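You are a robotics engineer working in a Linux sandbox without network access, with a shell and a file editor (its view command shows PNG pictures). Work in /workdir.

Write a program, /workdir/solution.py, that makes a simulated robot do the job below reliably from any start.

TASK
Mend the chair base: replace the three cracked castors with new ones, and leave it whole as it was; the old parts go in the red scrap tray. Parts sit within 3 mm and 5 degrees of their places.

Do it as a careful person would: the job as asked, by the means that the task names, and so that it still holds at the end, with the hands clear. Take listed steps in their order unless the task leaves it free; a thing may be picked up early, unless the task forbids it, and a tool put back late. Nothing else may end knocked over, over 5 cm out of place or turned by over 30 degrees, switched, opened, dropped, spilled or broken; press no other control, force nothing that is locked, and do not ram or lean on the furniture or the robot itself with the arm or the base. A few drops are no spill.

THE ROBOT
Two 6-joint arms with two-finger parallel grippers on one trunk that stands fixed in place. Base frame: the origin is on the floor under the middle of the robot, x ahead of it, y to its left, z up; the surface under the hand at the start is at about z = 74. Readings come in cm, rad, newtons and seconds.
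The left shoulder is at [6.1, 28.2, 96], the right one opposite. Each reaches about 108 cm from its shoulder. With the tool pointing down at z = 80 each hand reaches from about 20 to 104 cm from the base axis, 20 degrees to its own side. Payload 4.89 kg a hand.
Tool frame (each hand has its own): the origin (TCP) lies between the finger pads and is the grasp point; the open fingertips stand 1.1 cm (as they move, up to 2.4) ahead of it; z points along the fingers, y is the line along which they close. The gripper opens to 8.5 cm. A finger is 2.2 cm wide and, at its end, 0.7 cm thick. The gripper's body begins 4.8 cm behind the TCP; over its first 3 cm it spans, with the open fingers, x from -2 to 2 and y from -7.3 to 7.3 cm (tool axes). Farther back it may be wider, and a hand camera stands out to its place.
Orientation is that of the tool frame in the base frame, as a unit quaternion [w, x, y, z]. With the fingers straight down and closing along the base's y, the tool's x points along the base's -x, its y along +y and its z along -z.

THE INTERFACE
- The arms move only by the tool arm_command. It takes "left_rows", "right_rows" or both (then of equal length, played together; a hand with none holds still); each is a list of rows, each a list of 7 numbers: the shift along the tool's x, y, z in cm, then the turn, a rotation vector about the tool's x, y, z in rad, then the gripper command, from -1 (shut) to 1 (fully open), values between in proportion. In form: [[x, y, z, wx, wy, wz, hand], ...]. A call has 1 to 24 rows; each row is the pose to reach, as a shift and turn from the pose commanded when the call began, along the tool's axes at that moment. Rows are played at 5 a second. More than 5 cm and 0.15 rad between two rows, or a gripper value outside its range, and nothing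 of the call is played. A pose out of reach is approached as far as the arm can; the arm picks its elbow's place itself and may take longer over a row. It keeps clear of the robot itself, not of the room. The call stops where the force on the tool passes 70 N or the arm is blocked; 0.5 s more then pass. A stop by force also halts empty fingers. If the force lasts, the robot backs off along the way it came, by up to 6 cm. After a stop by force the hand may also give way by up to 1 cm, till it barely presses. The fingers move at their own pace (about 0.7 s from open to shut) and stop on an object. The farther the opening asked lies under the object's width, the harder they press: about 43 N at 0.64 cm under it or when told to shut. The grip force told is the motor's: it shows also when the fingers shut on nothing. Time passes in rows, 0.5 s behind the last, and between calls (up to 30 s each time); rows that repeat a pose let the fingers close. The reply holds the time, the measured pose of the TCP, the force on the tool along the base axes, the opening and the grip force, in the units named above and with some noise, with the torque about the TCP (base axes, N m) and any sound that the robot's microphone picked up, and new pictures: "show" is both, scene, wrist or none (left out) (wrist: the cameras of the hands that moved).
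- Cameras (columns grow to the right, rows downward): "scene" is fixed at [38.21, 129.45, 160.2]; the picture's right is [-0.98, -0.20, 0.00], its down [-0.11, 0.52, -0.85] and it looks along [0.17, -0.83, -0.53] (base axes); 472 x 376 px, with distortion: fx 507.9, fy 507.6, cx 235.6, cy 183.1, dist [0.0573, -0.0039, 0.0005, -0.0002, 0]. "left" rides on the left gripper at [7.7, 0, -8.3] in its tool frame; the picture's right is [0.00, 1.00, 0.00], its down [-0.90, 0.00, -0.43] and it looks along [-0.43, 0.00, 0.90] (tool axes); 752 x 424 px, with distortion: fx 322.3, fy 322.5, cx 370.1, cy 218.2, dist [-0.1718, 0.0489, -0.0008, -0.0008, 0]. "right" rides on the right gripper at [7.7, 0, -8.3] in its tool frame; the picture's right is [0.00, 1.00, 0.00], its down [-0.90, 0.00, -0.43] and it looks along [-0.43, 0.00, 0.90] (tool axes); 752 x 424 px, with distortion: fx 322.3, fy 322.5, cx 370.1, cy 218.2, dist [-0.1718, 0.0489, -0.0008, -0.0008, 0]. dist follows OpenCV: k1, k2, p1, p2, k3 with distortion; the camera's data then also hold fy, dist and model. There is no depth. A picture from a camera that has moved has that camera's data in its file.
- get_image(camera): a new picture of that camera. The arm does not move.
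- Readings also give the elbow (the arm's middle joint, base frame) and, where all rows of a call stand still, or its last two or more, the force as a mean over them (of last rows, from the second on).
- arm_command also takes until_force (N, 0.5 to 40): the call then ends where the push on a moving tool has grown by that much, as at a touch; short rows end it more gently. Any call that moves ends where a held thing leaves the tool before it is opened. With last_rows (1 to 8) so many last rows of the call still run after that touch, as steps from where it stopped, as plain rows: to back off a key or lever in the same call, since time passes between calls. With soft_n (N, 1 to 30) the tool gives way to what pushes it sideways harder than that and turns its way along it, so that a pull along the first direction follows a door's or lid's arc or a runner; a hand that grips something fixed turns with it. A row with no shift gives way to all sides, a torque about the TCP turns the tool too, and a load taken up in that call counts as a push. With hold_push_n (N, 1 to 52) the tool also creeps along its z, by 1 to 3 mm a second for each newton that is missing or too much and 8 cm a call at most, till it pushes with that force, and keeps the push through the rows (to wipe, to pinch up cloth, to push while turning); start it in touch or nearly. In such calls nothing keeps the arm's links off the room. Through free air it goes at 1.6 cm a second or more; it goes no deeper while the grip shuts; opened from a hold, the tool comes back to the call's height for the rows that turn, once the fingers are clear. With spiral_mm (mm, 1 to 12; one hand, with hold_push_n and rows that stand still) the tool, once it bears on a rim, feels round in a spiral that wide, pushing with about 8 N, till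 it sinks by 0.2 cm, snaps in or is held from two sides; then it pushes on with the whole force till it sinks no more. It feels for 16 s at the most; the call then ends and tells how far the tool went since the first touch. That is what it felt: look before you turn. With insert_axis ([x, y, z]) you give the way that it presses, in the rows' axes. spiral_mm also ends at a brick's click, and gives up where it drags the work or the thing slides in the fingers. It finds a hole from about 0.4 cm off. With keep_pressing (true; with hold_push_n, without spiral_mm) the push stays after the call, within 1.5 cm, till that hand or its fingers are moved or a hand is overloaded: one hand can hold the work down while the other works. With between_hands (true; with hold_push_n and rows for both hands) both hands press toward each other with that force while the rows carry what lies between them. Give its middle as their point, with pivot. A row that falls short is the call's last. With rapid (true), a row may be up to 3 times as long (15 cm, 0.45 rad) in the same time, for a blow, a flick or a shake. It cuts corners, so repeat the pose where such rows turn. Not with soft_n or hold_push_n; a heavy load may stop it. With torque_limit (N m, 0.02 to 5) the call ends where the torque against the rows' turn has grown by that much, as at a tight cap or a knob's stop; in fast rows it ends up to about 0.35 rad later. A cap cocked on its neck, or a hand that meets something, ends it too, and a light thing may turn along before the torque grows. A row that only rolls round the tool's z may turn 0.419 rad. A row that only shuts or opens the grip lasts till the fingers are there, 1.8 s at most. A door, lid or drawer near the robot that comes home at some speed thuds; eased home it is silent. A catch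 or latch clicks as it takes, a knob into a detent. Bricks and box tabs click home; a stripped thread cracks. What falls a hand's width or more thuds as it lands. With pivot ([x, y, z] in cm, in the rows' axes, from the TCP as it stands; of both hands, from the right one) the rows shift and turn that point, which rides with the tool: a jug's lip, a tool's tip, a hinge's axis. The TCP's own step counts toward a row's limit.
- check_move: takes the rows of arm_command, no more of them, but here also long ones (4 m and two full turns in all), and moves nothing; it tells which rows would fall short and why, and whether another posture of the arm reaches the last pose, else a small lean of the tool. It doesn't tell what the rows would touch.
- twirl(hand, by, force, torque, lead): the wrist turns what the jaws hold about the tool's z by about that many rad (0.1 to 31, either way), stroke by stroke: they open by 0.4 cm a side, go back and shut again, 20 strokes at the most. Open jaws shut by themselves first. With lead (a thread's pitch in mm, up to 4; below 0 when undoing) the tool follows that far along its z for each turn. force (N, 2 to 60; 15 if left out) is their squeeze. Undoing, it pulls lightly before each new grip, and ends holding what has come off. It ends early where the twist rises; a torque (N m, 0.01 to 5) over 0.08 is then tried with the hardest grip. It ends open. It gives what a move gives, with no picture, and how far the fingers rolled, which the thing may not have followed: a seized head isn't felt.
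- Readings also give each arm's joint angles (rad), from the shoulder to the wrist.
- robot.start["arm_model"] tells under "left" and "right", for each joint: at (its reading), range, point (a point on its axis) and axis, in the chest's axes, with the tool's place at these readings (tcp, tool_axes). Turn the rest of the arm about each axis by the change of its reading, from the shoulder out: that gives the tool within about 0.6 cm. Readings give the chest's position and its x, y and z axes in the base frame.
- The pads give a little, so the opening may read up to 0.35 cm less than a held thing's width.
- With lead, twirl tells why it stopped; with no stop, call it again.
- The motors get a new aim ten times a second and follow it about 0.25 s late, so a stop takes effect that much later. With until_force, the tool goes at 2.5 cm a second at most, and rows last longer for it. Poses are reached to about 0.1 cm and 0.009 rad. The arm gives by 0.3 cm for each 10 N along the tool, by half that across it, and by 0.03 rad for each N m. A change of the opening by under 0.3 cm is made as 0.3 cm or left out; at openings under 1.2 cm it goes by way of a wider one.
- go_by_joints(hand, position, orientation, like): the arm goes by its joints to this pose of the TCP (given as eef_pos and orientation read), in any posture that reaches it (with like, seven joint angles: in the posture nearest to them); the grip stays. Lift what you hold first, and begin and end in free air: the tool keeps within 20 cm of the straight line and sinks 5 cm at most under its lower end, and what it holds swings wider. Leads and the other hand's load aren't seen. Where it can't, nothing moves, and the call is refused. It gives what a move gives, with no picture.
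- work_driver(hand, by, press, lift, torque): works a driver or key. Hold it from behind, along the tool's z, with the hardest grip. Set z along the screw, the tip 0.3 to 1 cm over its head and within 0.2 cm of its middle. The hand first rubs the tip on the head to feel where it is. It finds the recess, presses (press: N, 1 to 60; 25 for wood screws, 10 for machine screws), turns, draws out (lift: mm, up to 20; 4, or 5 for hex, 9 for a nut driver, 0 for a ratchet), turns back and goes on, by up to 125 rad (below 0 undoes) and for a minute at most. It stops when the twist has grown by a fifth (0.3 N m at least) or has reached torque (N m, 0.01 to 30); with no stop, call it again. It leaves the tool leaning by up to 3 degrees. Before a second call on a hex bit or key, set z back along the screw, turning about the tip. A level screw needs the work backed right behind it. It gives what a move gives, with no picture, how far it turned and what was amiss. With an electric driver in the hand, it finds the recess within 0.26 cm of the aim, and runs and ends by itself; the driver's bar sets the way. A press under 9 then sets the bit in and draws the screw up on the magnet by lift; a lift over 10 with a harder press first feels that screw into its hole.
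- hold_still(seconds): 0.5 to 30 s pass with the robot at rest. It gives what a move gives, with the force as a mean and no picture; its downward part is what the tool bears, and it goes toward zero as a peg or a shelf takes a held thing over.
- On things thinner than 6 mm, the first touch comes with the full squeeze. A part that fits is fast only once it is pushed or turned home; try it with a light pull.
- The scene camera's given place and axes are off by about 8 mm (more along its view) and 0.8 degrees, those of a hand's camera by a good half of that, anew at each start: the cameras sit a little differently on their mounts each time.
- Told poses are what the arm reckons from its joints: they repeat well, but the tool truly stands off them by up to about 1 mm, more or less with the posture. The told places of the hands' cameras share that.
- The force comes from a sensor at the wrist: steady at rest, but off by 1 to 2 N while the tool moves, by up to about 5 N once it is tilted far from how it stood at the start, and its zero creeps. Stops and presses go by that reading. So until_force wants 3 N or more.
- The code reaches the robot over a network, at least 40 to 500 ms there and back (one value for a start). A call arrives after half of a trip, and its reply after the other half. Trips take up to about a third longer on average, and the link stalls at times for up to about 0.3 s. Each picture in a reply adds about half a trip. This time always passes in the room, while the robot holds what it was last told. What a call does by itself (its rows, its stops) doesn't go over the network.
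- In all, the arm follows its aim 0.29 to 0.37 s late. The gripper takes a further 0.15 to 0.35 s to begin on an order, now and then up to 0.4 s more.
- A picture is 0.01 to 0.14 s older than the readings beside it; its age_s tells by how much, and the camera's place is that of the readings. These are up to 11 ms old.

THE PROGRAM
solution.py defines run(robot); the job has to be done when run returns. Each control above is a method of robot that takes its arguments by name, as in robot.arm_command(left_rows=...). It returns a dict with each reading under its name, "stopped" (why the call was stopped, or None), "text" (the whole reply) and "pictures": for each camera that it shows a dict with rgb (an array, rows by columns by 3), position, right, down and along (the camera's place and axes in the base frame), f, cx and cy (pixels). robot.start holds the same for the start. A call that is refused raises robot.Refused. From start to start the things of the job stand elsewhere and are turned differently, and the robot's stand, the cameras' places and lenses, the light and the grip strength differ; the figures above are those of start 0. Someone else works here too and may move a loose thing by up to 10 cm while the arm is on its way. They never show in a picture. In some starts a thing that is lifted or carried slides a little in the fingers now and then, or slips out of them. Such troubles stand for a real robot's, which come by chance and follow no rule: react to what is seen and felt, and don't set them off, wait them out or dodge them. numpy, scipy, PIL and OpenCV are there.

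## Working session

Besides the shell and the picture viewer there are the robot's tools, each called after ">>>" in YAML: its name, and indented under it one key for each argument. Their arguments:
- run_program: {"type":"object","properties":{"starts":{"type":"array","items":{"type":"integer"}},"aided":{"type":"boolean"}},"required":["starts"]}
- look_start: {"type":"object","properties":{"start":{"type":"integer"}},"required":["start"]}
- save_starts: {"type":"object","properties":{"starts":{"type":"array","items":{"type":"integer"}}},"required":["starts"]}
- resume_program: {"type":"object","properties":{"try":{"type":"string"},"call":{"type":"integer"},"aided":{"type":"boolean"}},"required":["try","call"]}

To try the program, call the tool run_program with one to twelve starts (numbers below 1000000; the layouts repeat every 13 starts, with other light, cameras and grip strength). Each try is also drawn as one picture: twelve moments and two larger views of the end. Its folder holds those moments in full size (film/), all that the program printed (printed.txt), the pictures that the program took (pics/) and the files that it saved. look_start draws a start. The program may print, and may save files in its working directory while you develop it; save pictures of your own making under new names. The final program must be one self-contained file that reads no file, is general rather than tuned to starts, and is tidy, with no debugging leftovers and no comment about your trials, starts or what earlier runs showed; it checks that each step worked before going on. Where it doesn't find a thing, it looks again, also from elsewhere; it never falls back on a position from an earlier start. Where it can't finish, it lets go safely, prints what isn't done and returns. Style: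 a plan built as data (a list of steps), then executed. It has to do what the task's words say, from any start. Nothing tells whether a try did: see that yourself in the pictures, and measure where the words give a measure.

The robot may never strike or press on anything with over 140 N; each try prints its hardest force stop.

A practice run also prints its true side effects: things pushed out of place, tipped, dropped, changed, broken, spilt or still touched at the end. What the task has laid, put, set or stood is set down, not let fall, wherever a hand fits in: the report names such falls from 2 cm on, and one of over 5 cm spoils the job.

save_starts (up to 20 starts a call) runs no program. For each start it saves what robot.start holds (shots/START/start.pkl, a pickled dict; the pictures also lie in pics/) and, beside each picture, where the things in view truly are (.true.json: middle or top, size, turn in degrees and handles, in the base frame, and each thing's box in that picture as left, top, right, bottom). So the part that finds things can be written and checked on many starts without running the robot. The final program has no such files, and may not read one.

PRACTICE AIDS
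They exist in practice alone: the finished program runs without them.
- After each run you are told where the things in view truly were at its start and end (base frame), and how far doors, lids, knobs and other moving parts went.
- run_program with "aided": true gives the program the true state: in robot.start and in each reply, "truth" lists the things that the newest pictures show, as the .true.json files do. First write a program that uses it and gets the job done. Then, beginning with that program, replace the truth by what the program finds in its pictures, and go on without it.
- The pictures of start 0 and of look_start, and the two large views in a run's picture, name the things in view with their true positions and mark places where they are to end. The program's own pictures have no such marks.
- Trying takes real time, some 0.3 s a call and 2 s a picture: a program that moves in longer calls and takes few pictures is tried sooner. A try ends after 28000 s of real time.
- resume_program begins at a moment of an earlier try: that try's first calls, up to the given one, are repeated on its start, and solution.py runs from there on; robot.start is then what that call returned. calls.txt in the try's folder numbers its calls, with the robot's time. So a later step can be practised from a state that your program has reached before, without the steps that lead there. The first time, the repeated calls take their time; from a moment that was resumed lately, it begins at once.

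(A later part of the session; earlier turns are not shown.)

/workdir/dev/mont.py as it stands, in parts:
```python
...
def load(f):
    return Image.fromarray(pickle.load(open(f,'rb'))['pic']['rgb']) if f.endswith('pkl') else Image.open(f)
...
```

>>> run_program:
  starts: [1,2,3,4,5,6,7,8,9,10,11,12]
  aided: true

```text
start 1: the program ran to its end; ended at 95 s after 64 calls; force stops 0; side effects: none; picture: runs/007_start1/film.png
truly, at the start (base frame, cm): blue castor middle [53.3, 32.1, 76.3], turned -26.0 degrees; blue castor middle [43.9, 27.7, 78.1], turned 97.0 degrees; blue castor middle [85.1, -13.9, 84.3], turned -90.0 degrees; blue castor middle [85.1, 13.9, 84.3], turned -90.0 degrees; blue castor middle [72.6, 18.4, 76.3], turned -144.0 degrees; cracked castor middle [42.4, 0.0, 84.3], turned -90.0 degrees; cracked castor middle [58.7, -22.4, 84.3], turned -90.0 degrees; cracked castor middle [58.7, 22.4, 84.3], turned -90.0 degrees; scrap tray top [57.8, -32.3, 74.4], turned -56.0 degrees; red scrap tray middle [57.8, -32.3, 76.7], turned -56.0 degrees; castor block middle [42.4, 32.3, 75.4], turned -96.0 degrees
truly, at the end (base frame, cm): blue castor middle [53.3, 32.1, 76.3], turned -26.0 degrees; blue castor middle [43.9, 27.7, 78.1], turned 97.0 degrees; blue castor middle [85.1, -13.9, 84.3], turned -90.0 degrees; blue castor middle [85.1, 13.9, 84.3], turned -90.0 degrees; blue castor middle [72.6, 18.4, 76.3], turned -144.0 degrees; cracked castor middle [42.4, 0.0, 84.3], turned -90.0 degrees; cracked castor middle [58.7, -22.4, 84.3], turned -90.0 degrees; cracked castor middle [58.7, 22.4, 84.3], turned -90.0 degrees; scrap tray top [57.8, -32.3, 74.4], turned -56.0 degrees; castor block middle [42.4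, 32.3, 75.4], turned -96.0 degrees; red scrap tray middle [57.8, -32.3, 76.7], turned -56.0 degrees
pull 45.1 [(-11.9, 85.45), (-17.0, 85.45), (-0.1, 86.37)] pop
push [(12.7, 85.57), (17.7, 85.56), (20.5, 85.47)] snap
pull 44.8 [(-11.8, 85.44), (-18.7, 85.44), (-0.9, 86.28)] pop
push [(12.3, 85.56), (16.9, 85.55), (14.0, 85.47)] snap

start 2: the program ran to its end; ended at 115 s after 62 calls; force stops 0; side effects: none; picture: runs/007_start2/film.png
truly, at the start (base frame, cm): blue castor middle [42.6, 4.3, 76.3], turned -14.0 degrees; blue castor middle [70.4, 9.5, 76.3], turned 29.0 degrees; blue castor middle [85.1, -18.9, 84.3], turned -90.0 degrees; blue castor middle [85.1, 8.9, 84.3], turned -90.0 degrees; blue castor middle [52.2, 2.7, 76.3], turned 59.0 degrees; cracked castor middle [42.4, -5.0, 84.3], turned -90.0 degrees; cracked castor middle [58.7, -27.4, 84.3], turned -90.0 degrees; cracked castor middle [58.7, 17.4, 84.3], turned -90.0 degrees; scrap tray top [64.0, -36.5, 74.4], turned -145.0 degrees; red scrap tray middle [64.0, -36.5, 76.7], turned -145.0 degrees; castor block middle [45.8, 25.0, 75.4], turned -90.0 degrees; chair base leaflet middle [92.9, 34.0, 87.3], turned -90.0 degrees
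truly, at the end (base frame, cm): blue castor middle [42.6, 4.3, 76.3], turned -14.0 degrees; blue castor middle [70.4, 9.5, 76.3], turned 29.0 degrees; blue castor middle [85.1, -18.9, 84.3], turned -90.0 degrees; blue castor middle [85.1, 8.9, 84.3], turned -90.0 degrees; blue castor middle [52.2, 2.7, 76.3], turned 59.0 degrees; cracked castor middle [42.4, -5.0, 84.3], turned -90.0 degrees; cracked castor middle [58.7, -27.4, 84.3], turned -90.0 degrees; cracked castor middle [58.7, 17.4, 84.3], turned -90.0 degrees; castor block middle [45.8, 25.0, 75.4], turned -90.0 degrees; red scrap tray middle [64.0, -36.5, 76.7], turned -145.0 degrees
pull 41.9 [(-11.9, 85.37), (-18.0, 85.38), (-0.3, 86.17)] pop
push [(6.8, 85.48), (11.4, 85.47), (20.4, 85.37)] snap
pull 41.8 [(-12.4, 85.39), (-18.8, 85.39), (-0.6, 86.23)] pop
push [(18.0, 85.5), (23.0, 85.48), (24.4, 85.4)] snap

start 3: the program ran to its end; ended at 116 s after 72 calls; force stops 0; side effects: none; picture: runs/007_start3/film.png
truly, at the start (base frame, cm): blue castor middle [59.7, 38.8, 76.3], turned -179.0 degrees; blue castor middle [76.5, 23.5, 76.3], turned 158.0 degrees; blue castor middle [90.1, -23.9, 84.3], turned -90.0 degrees; blue castor middle [90.1, 3.9, 84.3], turned -90.0 degrees; blue castor middle [50.6, -0.4, 76.3], turned 170.0 degrees; cracked castor middle [47.4, -10.0, 84.3], turned -90.0 degrees; cracked castor middle [63.7, -32.4, 84.3], turned -90.0 degrees; cracked castor middle [63.7, 12.4, 84.3], turned -90.0 degrees; scrap tray top [57.0, -48.5, 74.4], turned -90.0 degrees; castor block middle [50.8, 20.0, 75.4], turned -90.0 degrees; red scrap tray middle [57.0, -48.5, 76.7], turned -90.0 degrees; chair base leaflet middle [92.8, 29.2, 87.3], turned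 -92.0 degrees
truly, at the end (base frame, cm): blue castor middle [59.7, 38.8, 76.3], turned -179.0 degrees; blue castor middle [76.5, 23.5, 76.3], turned 158.0 degrees; blue castor middle [90.1, -23.9, 84.3], turned -90.0 degrees; blue castor middle [90.1, 3.9, 84.3], turned -90.0 degrees; blue castor middle [50.6, -0.4, 76.3], turned 170.0 degrees; cracked castor middle [47.4, -10.0, 84.3], turned -90.0 degrees; cracked castor middle [63.7, -32.4, 84.3], turned -90.0 degrees; cracked castor middle [63.7, 12.4, 84.3], turned -90.0 degrees; scrap tray top [57.0, -48.5, 74.4], turned -90.0 degrees; castor block middle [50.8, 20.0, 75.4], turned -90.0 degrees; red scrap tray middle [57.0, -48.5, 76.7], turned -90.0 degrees
pull 43.5 [(-17.9, 85.45), (-24.1, 85.45), (-0.7, 86.52)] pop
push [(27.4, 85.54), (31.8, 85.51), (35.1, 85.45)] snap
pull 43.8 [(-18.5, 85.4), (-22.1, 85.41), (-1.2, 86.38)] pop
push [(23.0, 85.5), (27.5, 85.49), (35.2, 85.41)] snap

start 4: the program ran to its end; ended at 129 s after 68 calls; force stops 0; side effects: none; picture: runs/007_start4/film.png
truly, at the start (base frame, cm): blue castor middle [66.8, 44.5, 76.3], turned -34.0 degrees; blue castor middle [60.8, 26.0, 76.3], turned 31.0 degrees; blue castor middle [80.1, -3.9, 84.3], turned -90.0 degrees; blue castor middle [80.1, 23.9, 84.3], turned -90.0 degrees; blue castor middle [52.0, 45.8, 76.3], turned 35.0 degrees; cracked castor middle [37.4, 10.0, 84.3], turned -90.0 degrees; cracked castor middle [53.7, -12.4, 84.3], turned -90.0 degrees; cracked castor middle [53.7, 32.4, 84.3], turned -90.0 degrees; scrap tray top [47.0, -28.5, 74.4], turned -90.0 degrees; castor block middle [40.8, 40.0, 75.4], turned -90.0 degrees; red scrap tray middle [47.0, -28.5, 76.7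], turned -90.0 degrees
truly, at the end (base frame, cm): blue castor middle [66.8, 44.5, 76.3], turned -34.0 degrees; blue castor middle [60.8, 26.0, 76.3], turned 31.0 degrees; blue castor middle [80.1, -3.9, 84.3], turned -90.0 degrees; blue castor middle [80.1, 23.9, 84.3], turned -90.0 degrees; blue castor middle [52.0, 45.8, 76.3], turned 35.0 degrees; cracked castor middle [37.4, 10.0, 84.3], turned -90.0 degrees; cracked castor middle [53.7, -12.4, 84.3], turned -90.0 degrees; cracked castor middle [53.7, 32.4, 84.3], turned -90.0 degrees; scrap tray top [47.0, -28.5, 74.4], turned -90.0 degrees; castor block middle [40.8, 40.0, 75.4], turned -90.0 degrees; red scrap tray middle [47.0, -28.5, 76.7], turned -90.0 degrees
pull 48.7 [(-15.1, 85.38), (-19.7, 85.38), (-1.1, 86.35)] pop
push [(21.7, 85.48), (26.3, 85.46), (28.8, 85.42)] snap
pull 48.5 [(-12.0, 85.4), (-19.1, 85.4), (-1.0, 86.41)] pop
push [(20.7, 85.49), (24.9, 85.48), (29.8, 85.41)] snap

start 5: the program ran to its end; ended at 98 s after 67 calls; force stops 0; side effects: none; picture: runs/007_start5/film.png
truly, at the start (base frame, cm): blue castor middle [58.7, 41.0, 76.3], turned -33.0 degrees; blue castor middle [45.2, 58.4, 76.3], turned -23.0 degrees; blue castor middle [85.1, -3.9, 84.3], turned -90.0 degrees; blue castor middle [85.1, 23.9, 84.3], turned -90.0 degrees; blue castor middle [57.1, 51.7, 76.3], turned -11.0 degrees; cracked castor middle [42.4, 10.0, 84.3], turned -90.0 degrees; cracked castor middle [58.7, -12.4, 84.3], turned -90.0 degrees; cracked castor middle [58.7, 32.4, 84.3], turned -90.0 degrees; scrap tray top [52.0, -28.5, 74.4], turned -90.0 degrees; castor block middle [45.8, 40.0, 75.4], turned -90.0 degrees; red scrap tray middle [52.0, -28.5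, 76.7], turned -90.0 degrees; chair base leaflet middle [92.0, 49.0, 87.3], turned -91.0 degrees
truly, at the end (base frame, cm): blue castor middle [58.7, 41.0, 76.3], turned -33.0 degrees; blue castor middle [45.2, 58.4, 76.3], turned -23.0 degrees; blue castor middle [85.1, -3.9, 84.3], turned -90.0 degrees; blue castor middle [85.1, 23.9, 84.3], turned -90.0 degrees; blue castor middle [57.1, 51.7, 76.3], turned -11.0 degrees; cracked castor middle [42.4, 10.0, 84.3], turned -90.0 degrees; cracked castor middle [58.7, -12.4, 84.3], turned -90.0 degrees; cracked castor middle [58.7, 32.4, 84.3], turned -90.0 degrees; scrap tray top [52.0, -28.5, 74.4], turned -90.0 degrees; castor block middle [45.8, 40.0, 75.4], turned -90.0 degrees; red scrap tray middle [52.0, -28.5, 76.7], turned -90.0 degrees
pull 36.6 [(-12.5, 85.37), (-18.9, 85.37), (-0.3, 86.22)] pop
push [(25.4, 85.48), (29.9, 85.43), (29.4, 85.4)] snap
pull 37.2 [(-12.1, 85.43), (-18.6, 85.43), (-1.2, 86.29)] pop
push [(19.7, 85.52), (24.1, 85.53), (26.7, 85.44)] snap

start 6: the program ran to its end; ended at 113 s after 70 calls; force stops 0; side effects: none; picture: runs/007_start6/film.png
truly, at the start (base frame, cm): blue castor middle [66.6, 23.5, 76.3], turned -18.0 degrees; blue castor middle [40.2, 18.6, 76.3], turned -14.0 degrees; blue castor middle [85.1, -3.9, 84.3], turned -90.0 degrees; blue castor middle [85.1, 23.9, 84.3], turned -90.0 degrees; blue castor middle [39.9, 32.2, 76.3], turned -89.0 degrees; cracked castor middle [42.4, 10.0, 84.3], turned -90.0 degrees; cracked castor middle [58.7, -12.4, 84.3], turned -90.0 degrees; cracked castor middle [58.7, 32.4, 84.3], turned -90.0 degrees; scrap tray top [52.0, -28.5, 74.4], turned -90.0 degrees; red scrap tray middle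 [52.0, -28.5, 76.7], turned -90.0 degrees; castor block middle [45.8, 40.0, 75.4], turned -90.0 degrees
truly, at the end (base frame, cm): blue castor middle [66.6, 23.5, 76.3], turned -18.0 degrees; blue castor middle [40.2, 18.6, 76.3], turned -14.0 degrees; blue castor middle [85.1, -3.9, 84.3], turned -90.0 degrees; blue castor middle [85.1, 23.9, 84.3], turned -90.0 degrees; blue castor middle [39.9, 32.2, 76.3], turned -89.0 degrees; cracked castor middle [42.4, 10.0, 84.3], turned -90.0 degrees; cracked castor middle [58.7, -12.4, 84.3], turned -90.0 degrees; cracked castor middle [58.7, 32.4, 84.3], turned -90.0 degrees; scrap tray top [52.0, -28.5, 74.4], turned -90.0 degrees; castor block middle [45.8, 40.0, 75.4], turned -90.0 degrees; red scrap tray middle [52.0, -28.5, 76.7], turned -90.0 degrees
pull 41.3 [(-13.7, 85.42), (-18.5, 85.43), (-0.4, 86.43)] pop
push [(21.3, 85.52), (26.0, 85.51), (27.5, 85.43)] snap
pull 41.4 [(-18.5, 85.41), (-25.1, 85.41), (-0.8, 86.38)] pop
push [(20.9, 85.52), (25.5, 85.5), (31.3, 85.44)] snap

start 7: the program ran to its end; ended at 124 s after 69 calls; force stops 0; side effects: none; picture: runs/007_start7/film.png
truly, at the start (base frame, cm): blue castor middle [51.9, 50.4, 76.3], turned -13.0 degrees; blue castor middle [58.8, 5.2, 76.3], turned 54.0 degrees; blue castor middle [95.1, -13.9, 84.3], turned -90.0 degrees; blue castor middle [95.1, 13.9, 84.3], turned -90.0 degrees; blue castor middle [76.2, 14.6, 76.3], turned -176.0 degrees; cracked castor middle [52.4, 0.0, 84.3], turned -90.0 degrees; cracked castor middle [68.7, -22.4, 84.3], turned -90.0 degrees; cracked castor middle [68.7, 22.4, 84.3], turned -90.0 degrees; scrap tray top [62.0, -38.5, 74.4], turned -90.0 degrees; red scrap tray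 middle [62.0, -38.5, 76.7], turned -90.0 degrees; castor block middle [58.8, 23.9, 75.4], turned -100.0 degrees
truly, at the end (base frame, cm): blue castor middle [51.9, 50.4, 76.3], turned -13.0 degrees; blue castor middle [58.8, 5.2, 76.3], turned 54.0 degrees; blue castor middle [95.1, -13.9, 84.3], turned -90.0 degrees; blue castor middle [95.1, 13.9, 84.3], turned -90.0 degrees; blue castor middle [76.2, 14.6, 76.3], turned -176.0 degrees; cracked castor middle [52.4, 0.0, 84.3], turned -90.0 degrees; cracked castor middle [68.7, -22.4, 84.3], turned -90.0 degrees; cracked castor middle [68.7, 22.4, 84.3], turned -90.0 degrees; scrap tray top [62.0, -38.5, 74.4], turned -90.0 degrees; castor block middle [58.8, 23.9, 75.4], turned -100.0 degrees; red scrap tray middle [62.0, -38.5, 76.7], turned -90.0 degrees
pull 39.8 [(-11.6, 85.42), (-18.0, 85.42), (-0.8, 86.26)] pop
push [(22.9, 85.49), (24.8, 85.48), (26.1, 85.4)] snap
pull 39.3 [(-16.0, 85.43), (-22.1, 85.43), (-1.4, 86.39)] pop
push [(21.5, 85.52), (26.1, 85.5), (23.6, 85.44)] snap

start 8: the program ran to its end; ended at 97 s after 65 calls; force stops 0; side effects: none; picture: runs/007_start8/film.png
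truly, at the start (base frame, cm): blue castor middle [75.5, 17.3, 76.3], turned 168.0 degrees; blue castor middle [74.2, 32.4, 76.3], turned -68.0 degrees; blue castor middle [90.1, -13.9, 84.3], turned -90.0 degrees; blue castor middle [90.1, 13.9, 84.3], turned -90.0 degrees; blue castor middle [47.9, 9.1, 76.3], turned -123.0 degrees; cracked castor middle [47.4, 0.0, 84.3], turned -90.0 degrees; cracked castor middle [63.7, -22.4, 84.3], turned -90.0 degrees; cracked castor middle [63.7, 22.4, 84.3], turned -90.0 degrees; scrap tray top [72.9, -30.6, 74.4], turned -34.0 degrees; red scrap tray middle [72.9, -30.6, 76.7], turned -34.0 degrees; castor block middle [50.8, 30.0, 75.4], turned -90.0 degrees
truly, at the end (base frame, cm): blue castor middle [75.5, 17.3, 76.3], turned 168.0 degrees; blue castor middle [74.2, 32.4, 76.3], turned -68.0 degrees; blue castor middle [90.1, -13.9, 84.3], turned -90.0 degrees; blue castor middle [90.1, 13.9, 84.3], turned -90.0 degrees; blue castor middle [47.9, 9.1, 76.3], turned -123.0 degrees; cracked castor middle [47.4, 0.0, 84.3], turned -90.0 degrees; cracked castor middle [63.7, -22.4, 84.3], turned -90.0 degrees; cracked castor middle [63.7, 22.4, 84.3], turned -90.0 degrees; scrap tray top [72.9, -30.6, 74.4], turned -34.0 degrees; castor block middle [50.8, 30.0, 75.4], turned -90.0 degrees; red scrap tray middle [72.9, -30.6, 76.7], turned -34.0 degrees
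pull 48.5 [(-8.5, 85.46), (-14.6, 85.46), (-0.2, 86.14)] pop
push [(16.5, 85.55), (20.8, 85.54), (24.0, 85.45)] snap
pull 48.7 [(-12.6, 85.47), (-16.9, 85.48), (-0.8, 86.41)] pop
push [(11.6, 85.58), (15.9, 85.56), (19.8, 85.48)] snap

start 9: the program ran to its end; ended at 108 s after 65 calls; force stops 0; side effects: none; picture: runs/007_start9/film.png
truly, at the start (base frame, cm): blue castor middle [44.7, 45.1, 76.3], turned 153.0 degrees; blue castor middle [51.8, 30.1, 76.3], turned 42.0 degrees; blue castor middle [80.1, -18.9, 84.3], turned -90.0 degrees; blue castor middle [80.1, 8.9, 84.3], turned -90.0 degrees; blue castor middle [43.5, 5.9, 76.3], turned -180.0 degrees; cracked castor middle [37.4, -5.0, 84.3], turned -90.0 degrees; cracked castor middle [53.7, -27.4, 84.3], turned -90.0 degrees; cracked castor middle [53.7, 17.4, 84.3], turned -90.0 degrees; scrap tray top [47.0, -43.5, 74.4], turned -90.0 degrees; castor block middle [40.8, 25.0, 75.4], turned -90.0 degrees; chair base leaflet middle [80.0, 34.8, 87.3], turned -91.0 degrees; red scrap tray middle [47.0, -43.5, 76.7], turned -90.0 degrees
truly, at the end (base frame, cm): blue castor middle [44.7, 45.1, 76.3], turned 153.0 degrees; blue castor middle [51.8, 30.1, 76.3], turned 42.0 degrees; blue castor middle [80.1, -18.9, 84.3], turned -90.0 degrees; blue castor middle [80.1, 8.9, 84.3], turned -90.0 degrees; blue castor middle [43.5, 5.9, 76.3], turned -180.0 degrees; cracked castor middle [37.4, -5.0, 84.3], turned -90.0 degrees; cracked castor middle [53.7, -27.4, 84.3], turned -90.0 degrees; cracked castor middle [53.7, 17.4, 84.3], turned -90.0 degrees; scrap tray top [47.0, -43.5, 74.4], turned -90.0 degrees; castor block middle [40.8, 25.0, 75.4], turned -90.0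 degrees; red scrap tray middle [47.0, -43.5, 76.7], turned -90.0 degrees
pull 41.9 [(-8.5, 85.44), (-14.9, 85.44), (0.5, 86.31)] pop
push [(22.8, 85.52), (27.1, 85.51), (31.6, 85.41)] snap
pull 41.7 [(-12.0, 85.44), (-19.0, 85.45), (-0.8, 86.24)] pop
push [(18.1, 85.52), (23.3, 85.51), (30.9, 85.45)] snap

start 10: the program ran to its end; ended at 124 s after 78 calls; force stops 0; side effects: none; picture: runs/007_start10/film.png
truly, at the start (base frame, cm): blue castor middle [86.5, 32.2, 76.3], turned -71.0 degrees; blue castor middle [62.5, 44.2, 76.3], turned 57.0 degrees; blue castor middle [95.1, -8.9, 84.3], turned -90.0 degrees; blue castor middle [77.1, 21.0, 76.3], turned 22.0 degrees; cracked castor middle [52.4, 5.0, 84.3], turned -90.0 degrees; cracked castor middle [68.7, -17.4, 84.3], turned -90.0 degrees; cracked castor middle [68.7, 27.4, 84.3], turned -90.0 degrees; scrap tray top [62.0, -33.5, 74.4], turned -90.0 degrees; castor block middle [55.4, 36.4, 75.4], turned -93.0 degrees; red scrap tray middle [62.0, -33.5, 76.7], turned -90.0 degrees
truly, at the end (base frame, cm): blue castor middle [86.5, 32.2, 76.3], turned -71.0 degrees; blue castor middle [62.5, 44.2, 76.3], turned 57.0 degrees; blue castor middle [95.1, -8.9, 84.3], turned -90.0 degrees; blue castor middle [95.1, 18.9, 84.3], turned -90.0 degrees; blue castor middle [77.1, 21.0, 76.3], turned 22.0 degrees; cracked castor middle [52.4, 5.0, 84.3], turned -90.0 degrees; cracked castor middle [68.7, -17.4, 84.3], turned -90.0 degrees; cracked castor middle [68.7, 27.4, 84.3], turned -90.0 degrees; scrap tray top [62.0, -33.5, 74.4], turned -90.0 degrees; castor block middle [55.4, 36.4, 75.4], turned -93.0 degrees; red scrap tray middle [62.0, -33.5, 76.7], turned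 -90.0 degrees
pull 43.1 [(-19.1, 85.51), (-23.0, 85.52), (-0.5, 86.84)] pop
push [(29.7, 85.63), (33.6, 85.61), (36.5, 85.53)] snap
pull 43.7 [(-15.1, 85.4), (-21.6, 85.4), (-1.0, 86.34)] pop
push [(28.3, 85.49), (32.6, 85.46), (34.7, 85.4)] snap

start 11: the program ran to its end; ended at 128 s after 68 calls; force stops 0; side effects: none; picture: runs/007_start11/film.png
truly, at the start (base frame, cm): blue castor middle [47.2, 55.1, 76.3], turned -158.0 degrees; blue castor middle [65.9, 18.1, 76.3], turned -22.0 degrees; blue castor middle [85.1, -8.9, 84.3], turned -90.0 degrees; blue castor middle [85.1, 18.9, 84.3], turned -90.0 degrees; blue castor middle [57.5, 36.7, 76.3], turned -144.0 degrees; cracked castor middle [42.4, 5.0, 84.3], turned -90.0 degrees; cracked castor middle [58.7, -17.4, 84.3], turned -90.0 degrees; cracked castor middle [58.7, 27.4, 84.3], turned -90.0 degrees; chair base leaflet middle [92.9, 44.3, 87.3], turned -91.0 degrees; castor block middle [45.8, 35.0, 75.4], turned -90.0 degrees; red scrap tray middle [64.5, -22.2, 76.7], turned 136.0 degrees
truly, at the end (base frame, cm): blue castor middle [47.2, 55.1, 76.3], turned -158.0 degrees; blue castor middle [65.9, 18.1, 76.3], turned -22.0 degrees; blue castor middle [85.1, -8.9, 84.3], turned -90.0 degrees; blue castor middle [85.1, 18.9, 84.3], turned -90.0 degrees; blue castor middle [57.5, 36.7, 76.3], turned -144.0 degrees; cracked castor middle [42.4, 5.0, 84.3], turned -90.0 degrees; cracked castor middle [58.7, -17.4, 84.3], turned -90.0 degrees; cracked castor middle [58.7, 27.4, 84.3], turned -90.0 degrees; scrap tray top [64.5, -22.2, 74.4], turned 136.0 degrees; castor block middle [45.8, 35.0, 75.4], turned -90.0 degrees; red scrap tray middle [64.5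, -22.2, 76.7], turned 136.0 degrees
pull 39.7 [(-12.7, 85.44), (-17.8, 85.44), (-1.1, 86.39)] pop
push [(13.9, 85.57), (16.3, 85.56), (20.9, 85.47)] snap
pull 39.4 [(-16.8, 85.45), (-23.0, 85.45), (-1.3, 86.43)] pop
push [(21.3, 85.58), (25.6, 85.54), (26.0, 85.52)] snap

start 12: the program ran to its end; ended at 112 s after 65 calls; force stops 0; side effects: none; picture: runs/007_start12/film.png
truly, at the start (base frame, cm): blue castor middle [58.5, 43.0, 76.3], turned 166.0 degrees; blue castor middle [51.8, 6.4, 76.3], turned 58.0 degrees; blue castor middle [85.1, -13.9, 84.3], turned -90.0 degrees; blue castor middle [85.1, 13.9, 84.3], turned -90.0 degrees; blue castor middle [57.2, 31.3, 76.3], turned 79.0 degrees; cracked castor middle [42.4, 0.0, 84.3], turned -90.0 degrees; cracked castor middle [58.7, -22.4, 84.3], turned -90.0 degrees; cracked castor middle [58.7, 22.4, 84.3], turned -90.0 degrees; scrap tray top [52.0, -38.5, 74.4], turned -90.0 degrees; chair base leaflet middle [92.9, 39.0, 87.3], turned -90.0 degrees; red scrap tray middle [52.0, -38.5, 76.7], turned -90.0 degrees; castor block middle [45.8, 30.0, 75.4], turned -90.0 degrees
truly, at the end (base frame, cm): blue castor middle [58.5, 43.0, 76.3], turned 166.0 degrees; blue castor middle [51.8, 6.4, 76.3], turned 58.0 degrees; blue castor middle [85.1, -13.9, 84.3], turned -90.0 degrees; blue castor middle [85.1, 13.9, 84.3], turned -90.0 degrees; blue castor middle [57.2, 31.3, 76.3], turned 79.0 degrees; cracked castor middle [42.4, 0.0, 84.3], turned -90.0 degrees; cracked castor middle [58.7, -22.4, 84.3], turned -90.0 degrees; cracked castor middle [58.7, 22.4, 84.3], turned -90.0 degrees; scrap tray top [52.0, -38.5, 74.4], turned -90.0 degrees; castor block middle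 [45.8, 30.0, 75.4], turned -90.0 degrees; red scrap tray middle [52.0, -38.5, 76.7], turned -90.0 degrees
pull 38.1 [(-9.3, 85.43), (-15.5, 85.43), (-1.0, 86.12)] pop
push [(11.4, 85.52), (15.8, 85.51), (19.0, 85.44)] snap
pull 37.9 [(-15.7, 85.42), (-22.2, 85.43), (-1.4, 86.41)] pop
push [(16.9, 85.53), (21.7, 85.5), (31.2, 85.45)] snap
```

```bash
cd /workdir; ls runs; for d in runs/00[7-9]* runs/01*; do echo $d; cut -c1-200 $d/printed.txt; done
```

```text
002_start0
003_start0
004_start0
005_start0
006_start0
007_start1
007_start10
007_start11
007_start12
007_start2
007_start3
007_start4
007_start5
007_start6
007_start7
007_start8
007_start9
runs/007_start1
pull 45.1 [(-11.9, 85.45), (-17.0, 85.45), (-0.1, 86.37)] pop
push [(12.7, 85.57), (17.7, 85.56), (20.5, 85.47)] snap
pull 44.8 [(-11.8, 85.44), (-18.7, 85.44), (-0.9, 86.28)] pop
push [(12.3, 85.56), (16.9, 85.55), (14.0, 85.47)] snap
runs/007_start10
pull 43.1 [(-19.1, 85.51), (-23.0, 85.52), (-0.5, 86.84)] pop
push [(29.7, 85.63), (33.6, 85.61), (36.5, 85.53)] snap
pull 43.7 [(-15.1, 85.4), (-21.6, 85.4), (-1.0, 86.34)] pop
push [(28.3, 85.49), (32.6, 85.46), (34.7, 85.4)] snap
runs/007_start11
pull 39.7 [(-12.7, 85.44), (-17.8, 85.44), (-1.1, 86.39)] pop
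push [(13.9, 85.57), (16.3, 85.56), (20.9, 85.47)] snap
pull 39.4 [(-16.8, 85.45), (-23.0, 85.45), (-1.3, 86.43)] pop
push [(21.3, 85.58), (25.6, 85.54), (26.0, 85.52)] snap
runs/007_start12
pull 38.1 [(-9.3, 85.43), (-15.5, 85.43), (-1.0, 86.12)] pop
push [(11.4, 85.52), (15.8, 85.51), (19.0, 85.44)] snap
pull 37.9 [(-15.7, 85.42), (-22.2, 85.43), (-1.4, 86.41)] pop
push [(16.9, 85.53), (21.7, 85.5), (31.2, 85.45)] snap
runs/007_start2
pull 41.9 [(-11.9, 85.37), (-18.0, 85.38), (-0.3, 86.17)] pop
push [(6.8, 85.48), (11.4, 85.47), (20.4, 85.37)] snap
pull 41.8 [(-12.4, 85.39), (-18.8, 85.39), (-0.6, 86.23)] pop
push [(18.0, 85.5), (23.0, 85.48), (24.4, 85.4)] snap
runs/007_start3
pull 43.5 [(-17.9, 85.45), (-24.1, 85.45), (-0.7, 86.52)] pop
push [(27.4, 85.54), (31.8, 85.51), (35.1, 85.45)] snap
pull 43.8 [(-18.5, 85.4), (-22.1, 85.41), (-1.2, 86.38)] pop
push [(23.0, 85.5), (27.5, 85.49), (35.2, 85.41)] snap
runs/007_start4
pull 48.7 [(-15.1, 85.38), (-19.7, 85.38), (-1.1, 86.35)] pop
push [(21.7, 85.48), (26.3, 85.46), (28.8, 85.42)] snap
pull 48.5 [(-12.0, 85.4), (-19.1, 85.4), (-1.0, 86.41)] pop
push [(20.7, 85.49), (24.9, 85.48), (29.8, 85.41)] snap
runs/007_start5
pull 36.6 [(-12.5, 85.37), (-18.9, 85.37), (-0.3, 86.22)] pop
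push [(25.4, 85.48), (29.9, 85.43), (29.4, 85.4)] snap
pull 37.2 [(-12.1, 85.43), (-18.6, 85.43), (-1.2, 86.29)] pop
push [(19.7, 85.52), (24.1, 85.53), (26.7, 85.44)] snap
runs/007_start6
pull 41.3 [(-13.7, 85.42), (-18.5, 85.43), (-0.4, 86.43)] pop
push [(21.3, 85.52), (26.0, 85.51), (27.5, 85.43)] snap
pull 41.4 [(-18.5, 85.41), (-25.1, 85.41), (-0.8, 86.38)] pop
push [(20.9, 85.52), (25.5, 85.5), (31.3, 85.44)] snap
runs/007_start7
pull 39.8 [(-11.6, 85.42), (-18.0, 85.42), (-0.8, 86.26)] pop
push [(22.9, 85.49), (24.8, 85.48), (26.1, 85.4)] snap
pull 39.3 [(-16.0, 85.43), (-22.1, 85.43), (-1.4, 86.39)] pop
push [(21.5, 85.52), (26.1, 85.5), (23.6, 85.44)] snap
runs/007_start8
pull 48.5 [(-8.5, 85.46), (-14.6, 85.46), (-0.2, 86.14)] pop
push [(16.5, 85.55), (20.8, 85.54), (24.0, 85.45)] snap
pull 48.7 [(-12.6, 85.47), (-16.9, 85.48), (-0.8, 86.41)] pop
push [(11.6, 85.58), (15.9, 85.56), (19.8, 85.48)] snap
runs/007_start9
pull 41.9 [(-8.5, 85.44), (-14.9, 85.44), (0.5, 86.31)] pop
push [(22.8, 85.52), (27.1, 85.51), (31.6, 85.41)] snap
pull 41.7 [(-12.0, 85.44), (-19.0, 85.45), (-0.8, 86.24)] pop
push [(18.1, 85.52), (23.3, 85.51), (30.9, 85.45)] snap
runs/01*cut: 'runs/01*/printed.txt': No such file or directory
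```

```bash
cd /workdir; cat > dev/col.py <<'E'
import pickle,glob,numpy as np,cv2
def ref(rgb):
    f=cv2.GaussianBlur(rgb.astype(np.float32),(0,0),1.5)[::4,::4].reshape(-1,3)
    l=f.min(1); return np.median(f[(l>np.percentile(l,55))&(l<np.percentile(l,90))],0)
rows=[]
for s in range(1,13):
    fs=sorted(glob.glob(f'runs/007_start{s}/snap*'))
    pics=[pickle.load(open(f,'rb'))['pic'] for f in fs]
    print(s,[tuple(int(v) for v in ref(p['rgb'])) for p in pics], pics[0]['f'],pics[0]['dist'][:2],pics[5]['f'])
    if s in(1,3,8,11):
        rgb=pics[{1:0,3:3,8:1,11:5}[s]]['rgb']
        im=cv2.GaussianBlur(rgb.astype(np.float32),(0,0),1.2)/ref(rgb)
        r,g,b=im.transpose(2,0,1)
        warm=np.log((r+.03)/(b+.03))
        a=cv2.applyColorMap(np.clip(128+warm*400,0,255).astype(np.uint8),cv2.COLORMAP_JET)
        l=cv2.applyColorMap(np.clip(g*160,0,255).astype(np.uint8),cv2.COLORMAP_JET)
        rows.append(np.hstack([rgb[...,::-1],a,l]))
cv2.imwrite('a.png',cv2.resize(np.vstack(rows),None,fx=.85,fy=.85,interpolation=cv2.INTER_AREA))
E
python3 dev/col.py
```

```text
1 [(147, 135, 109), (158, 145, 117), (139, 125, 99), (141, 127, 101), (154, 141, 114), (111, 102, 81), (106, 98, 78), (108, 98, 77), (95, 86, 68), (107, 99, 79)] 322.3 [-0.1718  0.0489] 322.3
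2 [(134, 125, 97), (132, 123, 95), (127, 116, 85), (122, 112, 85), (134, 125, 97), (132, 121, 95), (145, 133, 107), (115, 105, 81), (128, 114, 87), (138, 126, 100)] 322.3 [-0.1718  0.0489] 322.3
3 [(115, 105, 83), (117, 107, 85), (108, 98, 75), (97, 88, 66), (116, 106, 84), (101, 93, 74), (116, 107, 85), (105, 97, 76), (100, 92, 72), (117, 108, 87)] 322.3 [-0.1718  0.0489] 322.3
4 [(135, 121, 96), (149, 135, 107), (115, 102, 78), (115, 102, 78), (133, 118, 94), (138, 126, 98), (128, 117, 91), (118, 108, 82), (125, 113, 86), (134, 123, 95)] 322.3 [-0.1718  0.0489] 322.3
5 [(103, 95, 76), (108, 100, 80), (98, 88, 68), (107, 97, 76), (103, 95, 76), (104, 95, 72), (116, 106, 81), (103, 94, 72), (108, 98, 74), (126, 116, 90)] 322.3 [-0.1718  0.0489] 322.3
6 [(113, 104, 82), (123, 113, 89), (105, 94, 73), (104, 94, 72), (107, 98, 77), (119, 109, 86), (114, 104, 82), (117, 105, 82), (110, 100, 77), (128, 116, 92)] 322.3 [-0.1718  0.0489] 322.3
7 [(130, 125, 104), (132, 127, 105), (112, 106, 84), (115, 109, 87), (129, 124, 103), (146, 132, 105), (131, 119, 94), (123, 111, 87), (104, 94, 74), (121, 110, 87)] 322.3 [-0.1718  0.0489] 322.3
8 [(134, 121, 100), (125, 113, 93), (127, 113, 90), (113, 101, 82), (139, 126, 104), (132, 120, 97), (134, 123, 100), (118, 104, 83), (117, 103, 82), (126, 115, 93)] 322.3 [-0.1718  0.0489] 322.3
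9 [(130, 134, 116), (114, 118, 101), (112, 114, 94), (108, 110, 92), (125, 129, 111), (114, 108, 88), (125, 117, 96), (103, 97, 78), (123, 114, 92), (117, 111, 90)] 322.3 [-0.1718  0.0489] 322.3
10 [(116, 106, 85), (120, 111, 89), (109, 97, 75), (111, 100, 79), (121, 110, 88), (113, 103, 82), (121, 110, 88), (102, 92, 72), (105, 95, 75), (114, 104, 83)] 322.3 [-0.1718  0.0489] 322.3
11 [(155, 145, 123), (165, 154, 131), (138, 127, 104), (139, 129, 105), (161, 150, 127), (123, 112, 92), (114, 104, 85), (100, 90, 72), (107, 97, 78), (117, 106, 88)] 322.3 [-0.1718  0.0489] 322.3
12 [(138, 126, 101), (140, 128, 103), (120, 109, 84), (119, 108, 84), (134, 122, 98), (107, 98, 76), (110, 100, 78), (120, 109, 85), (87, 79, 60), (106, 97, 76)] 322.3 [-0.1718  0.0489] 322.3
```

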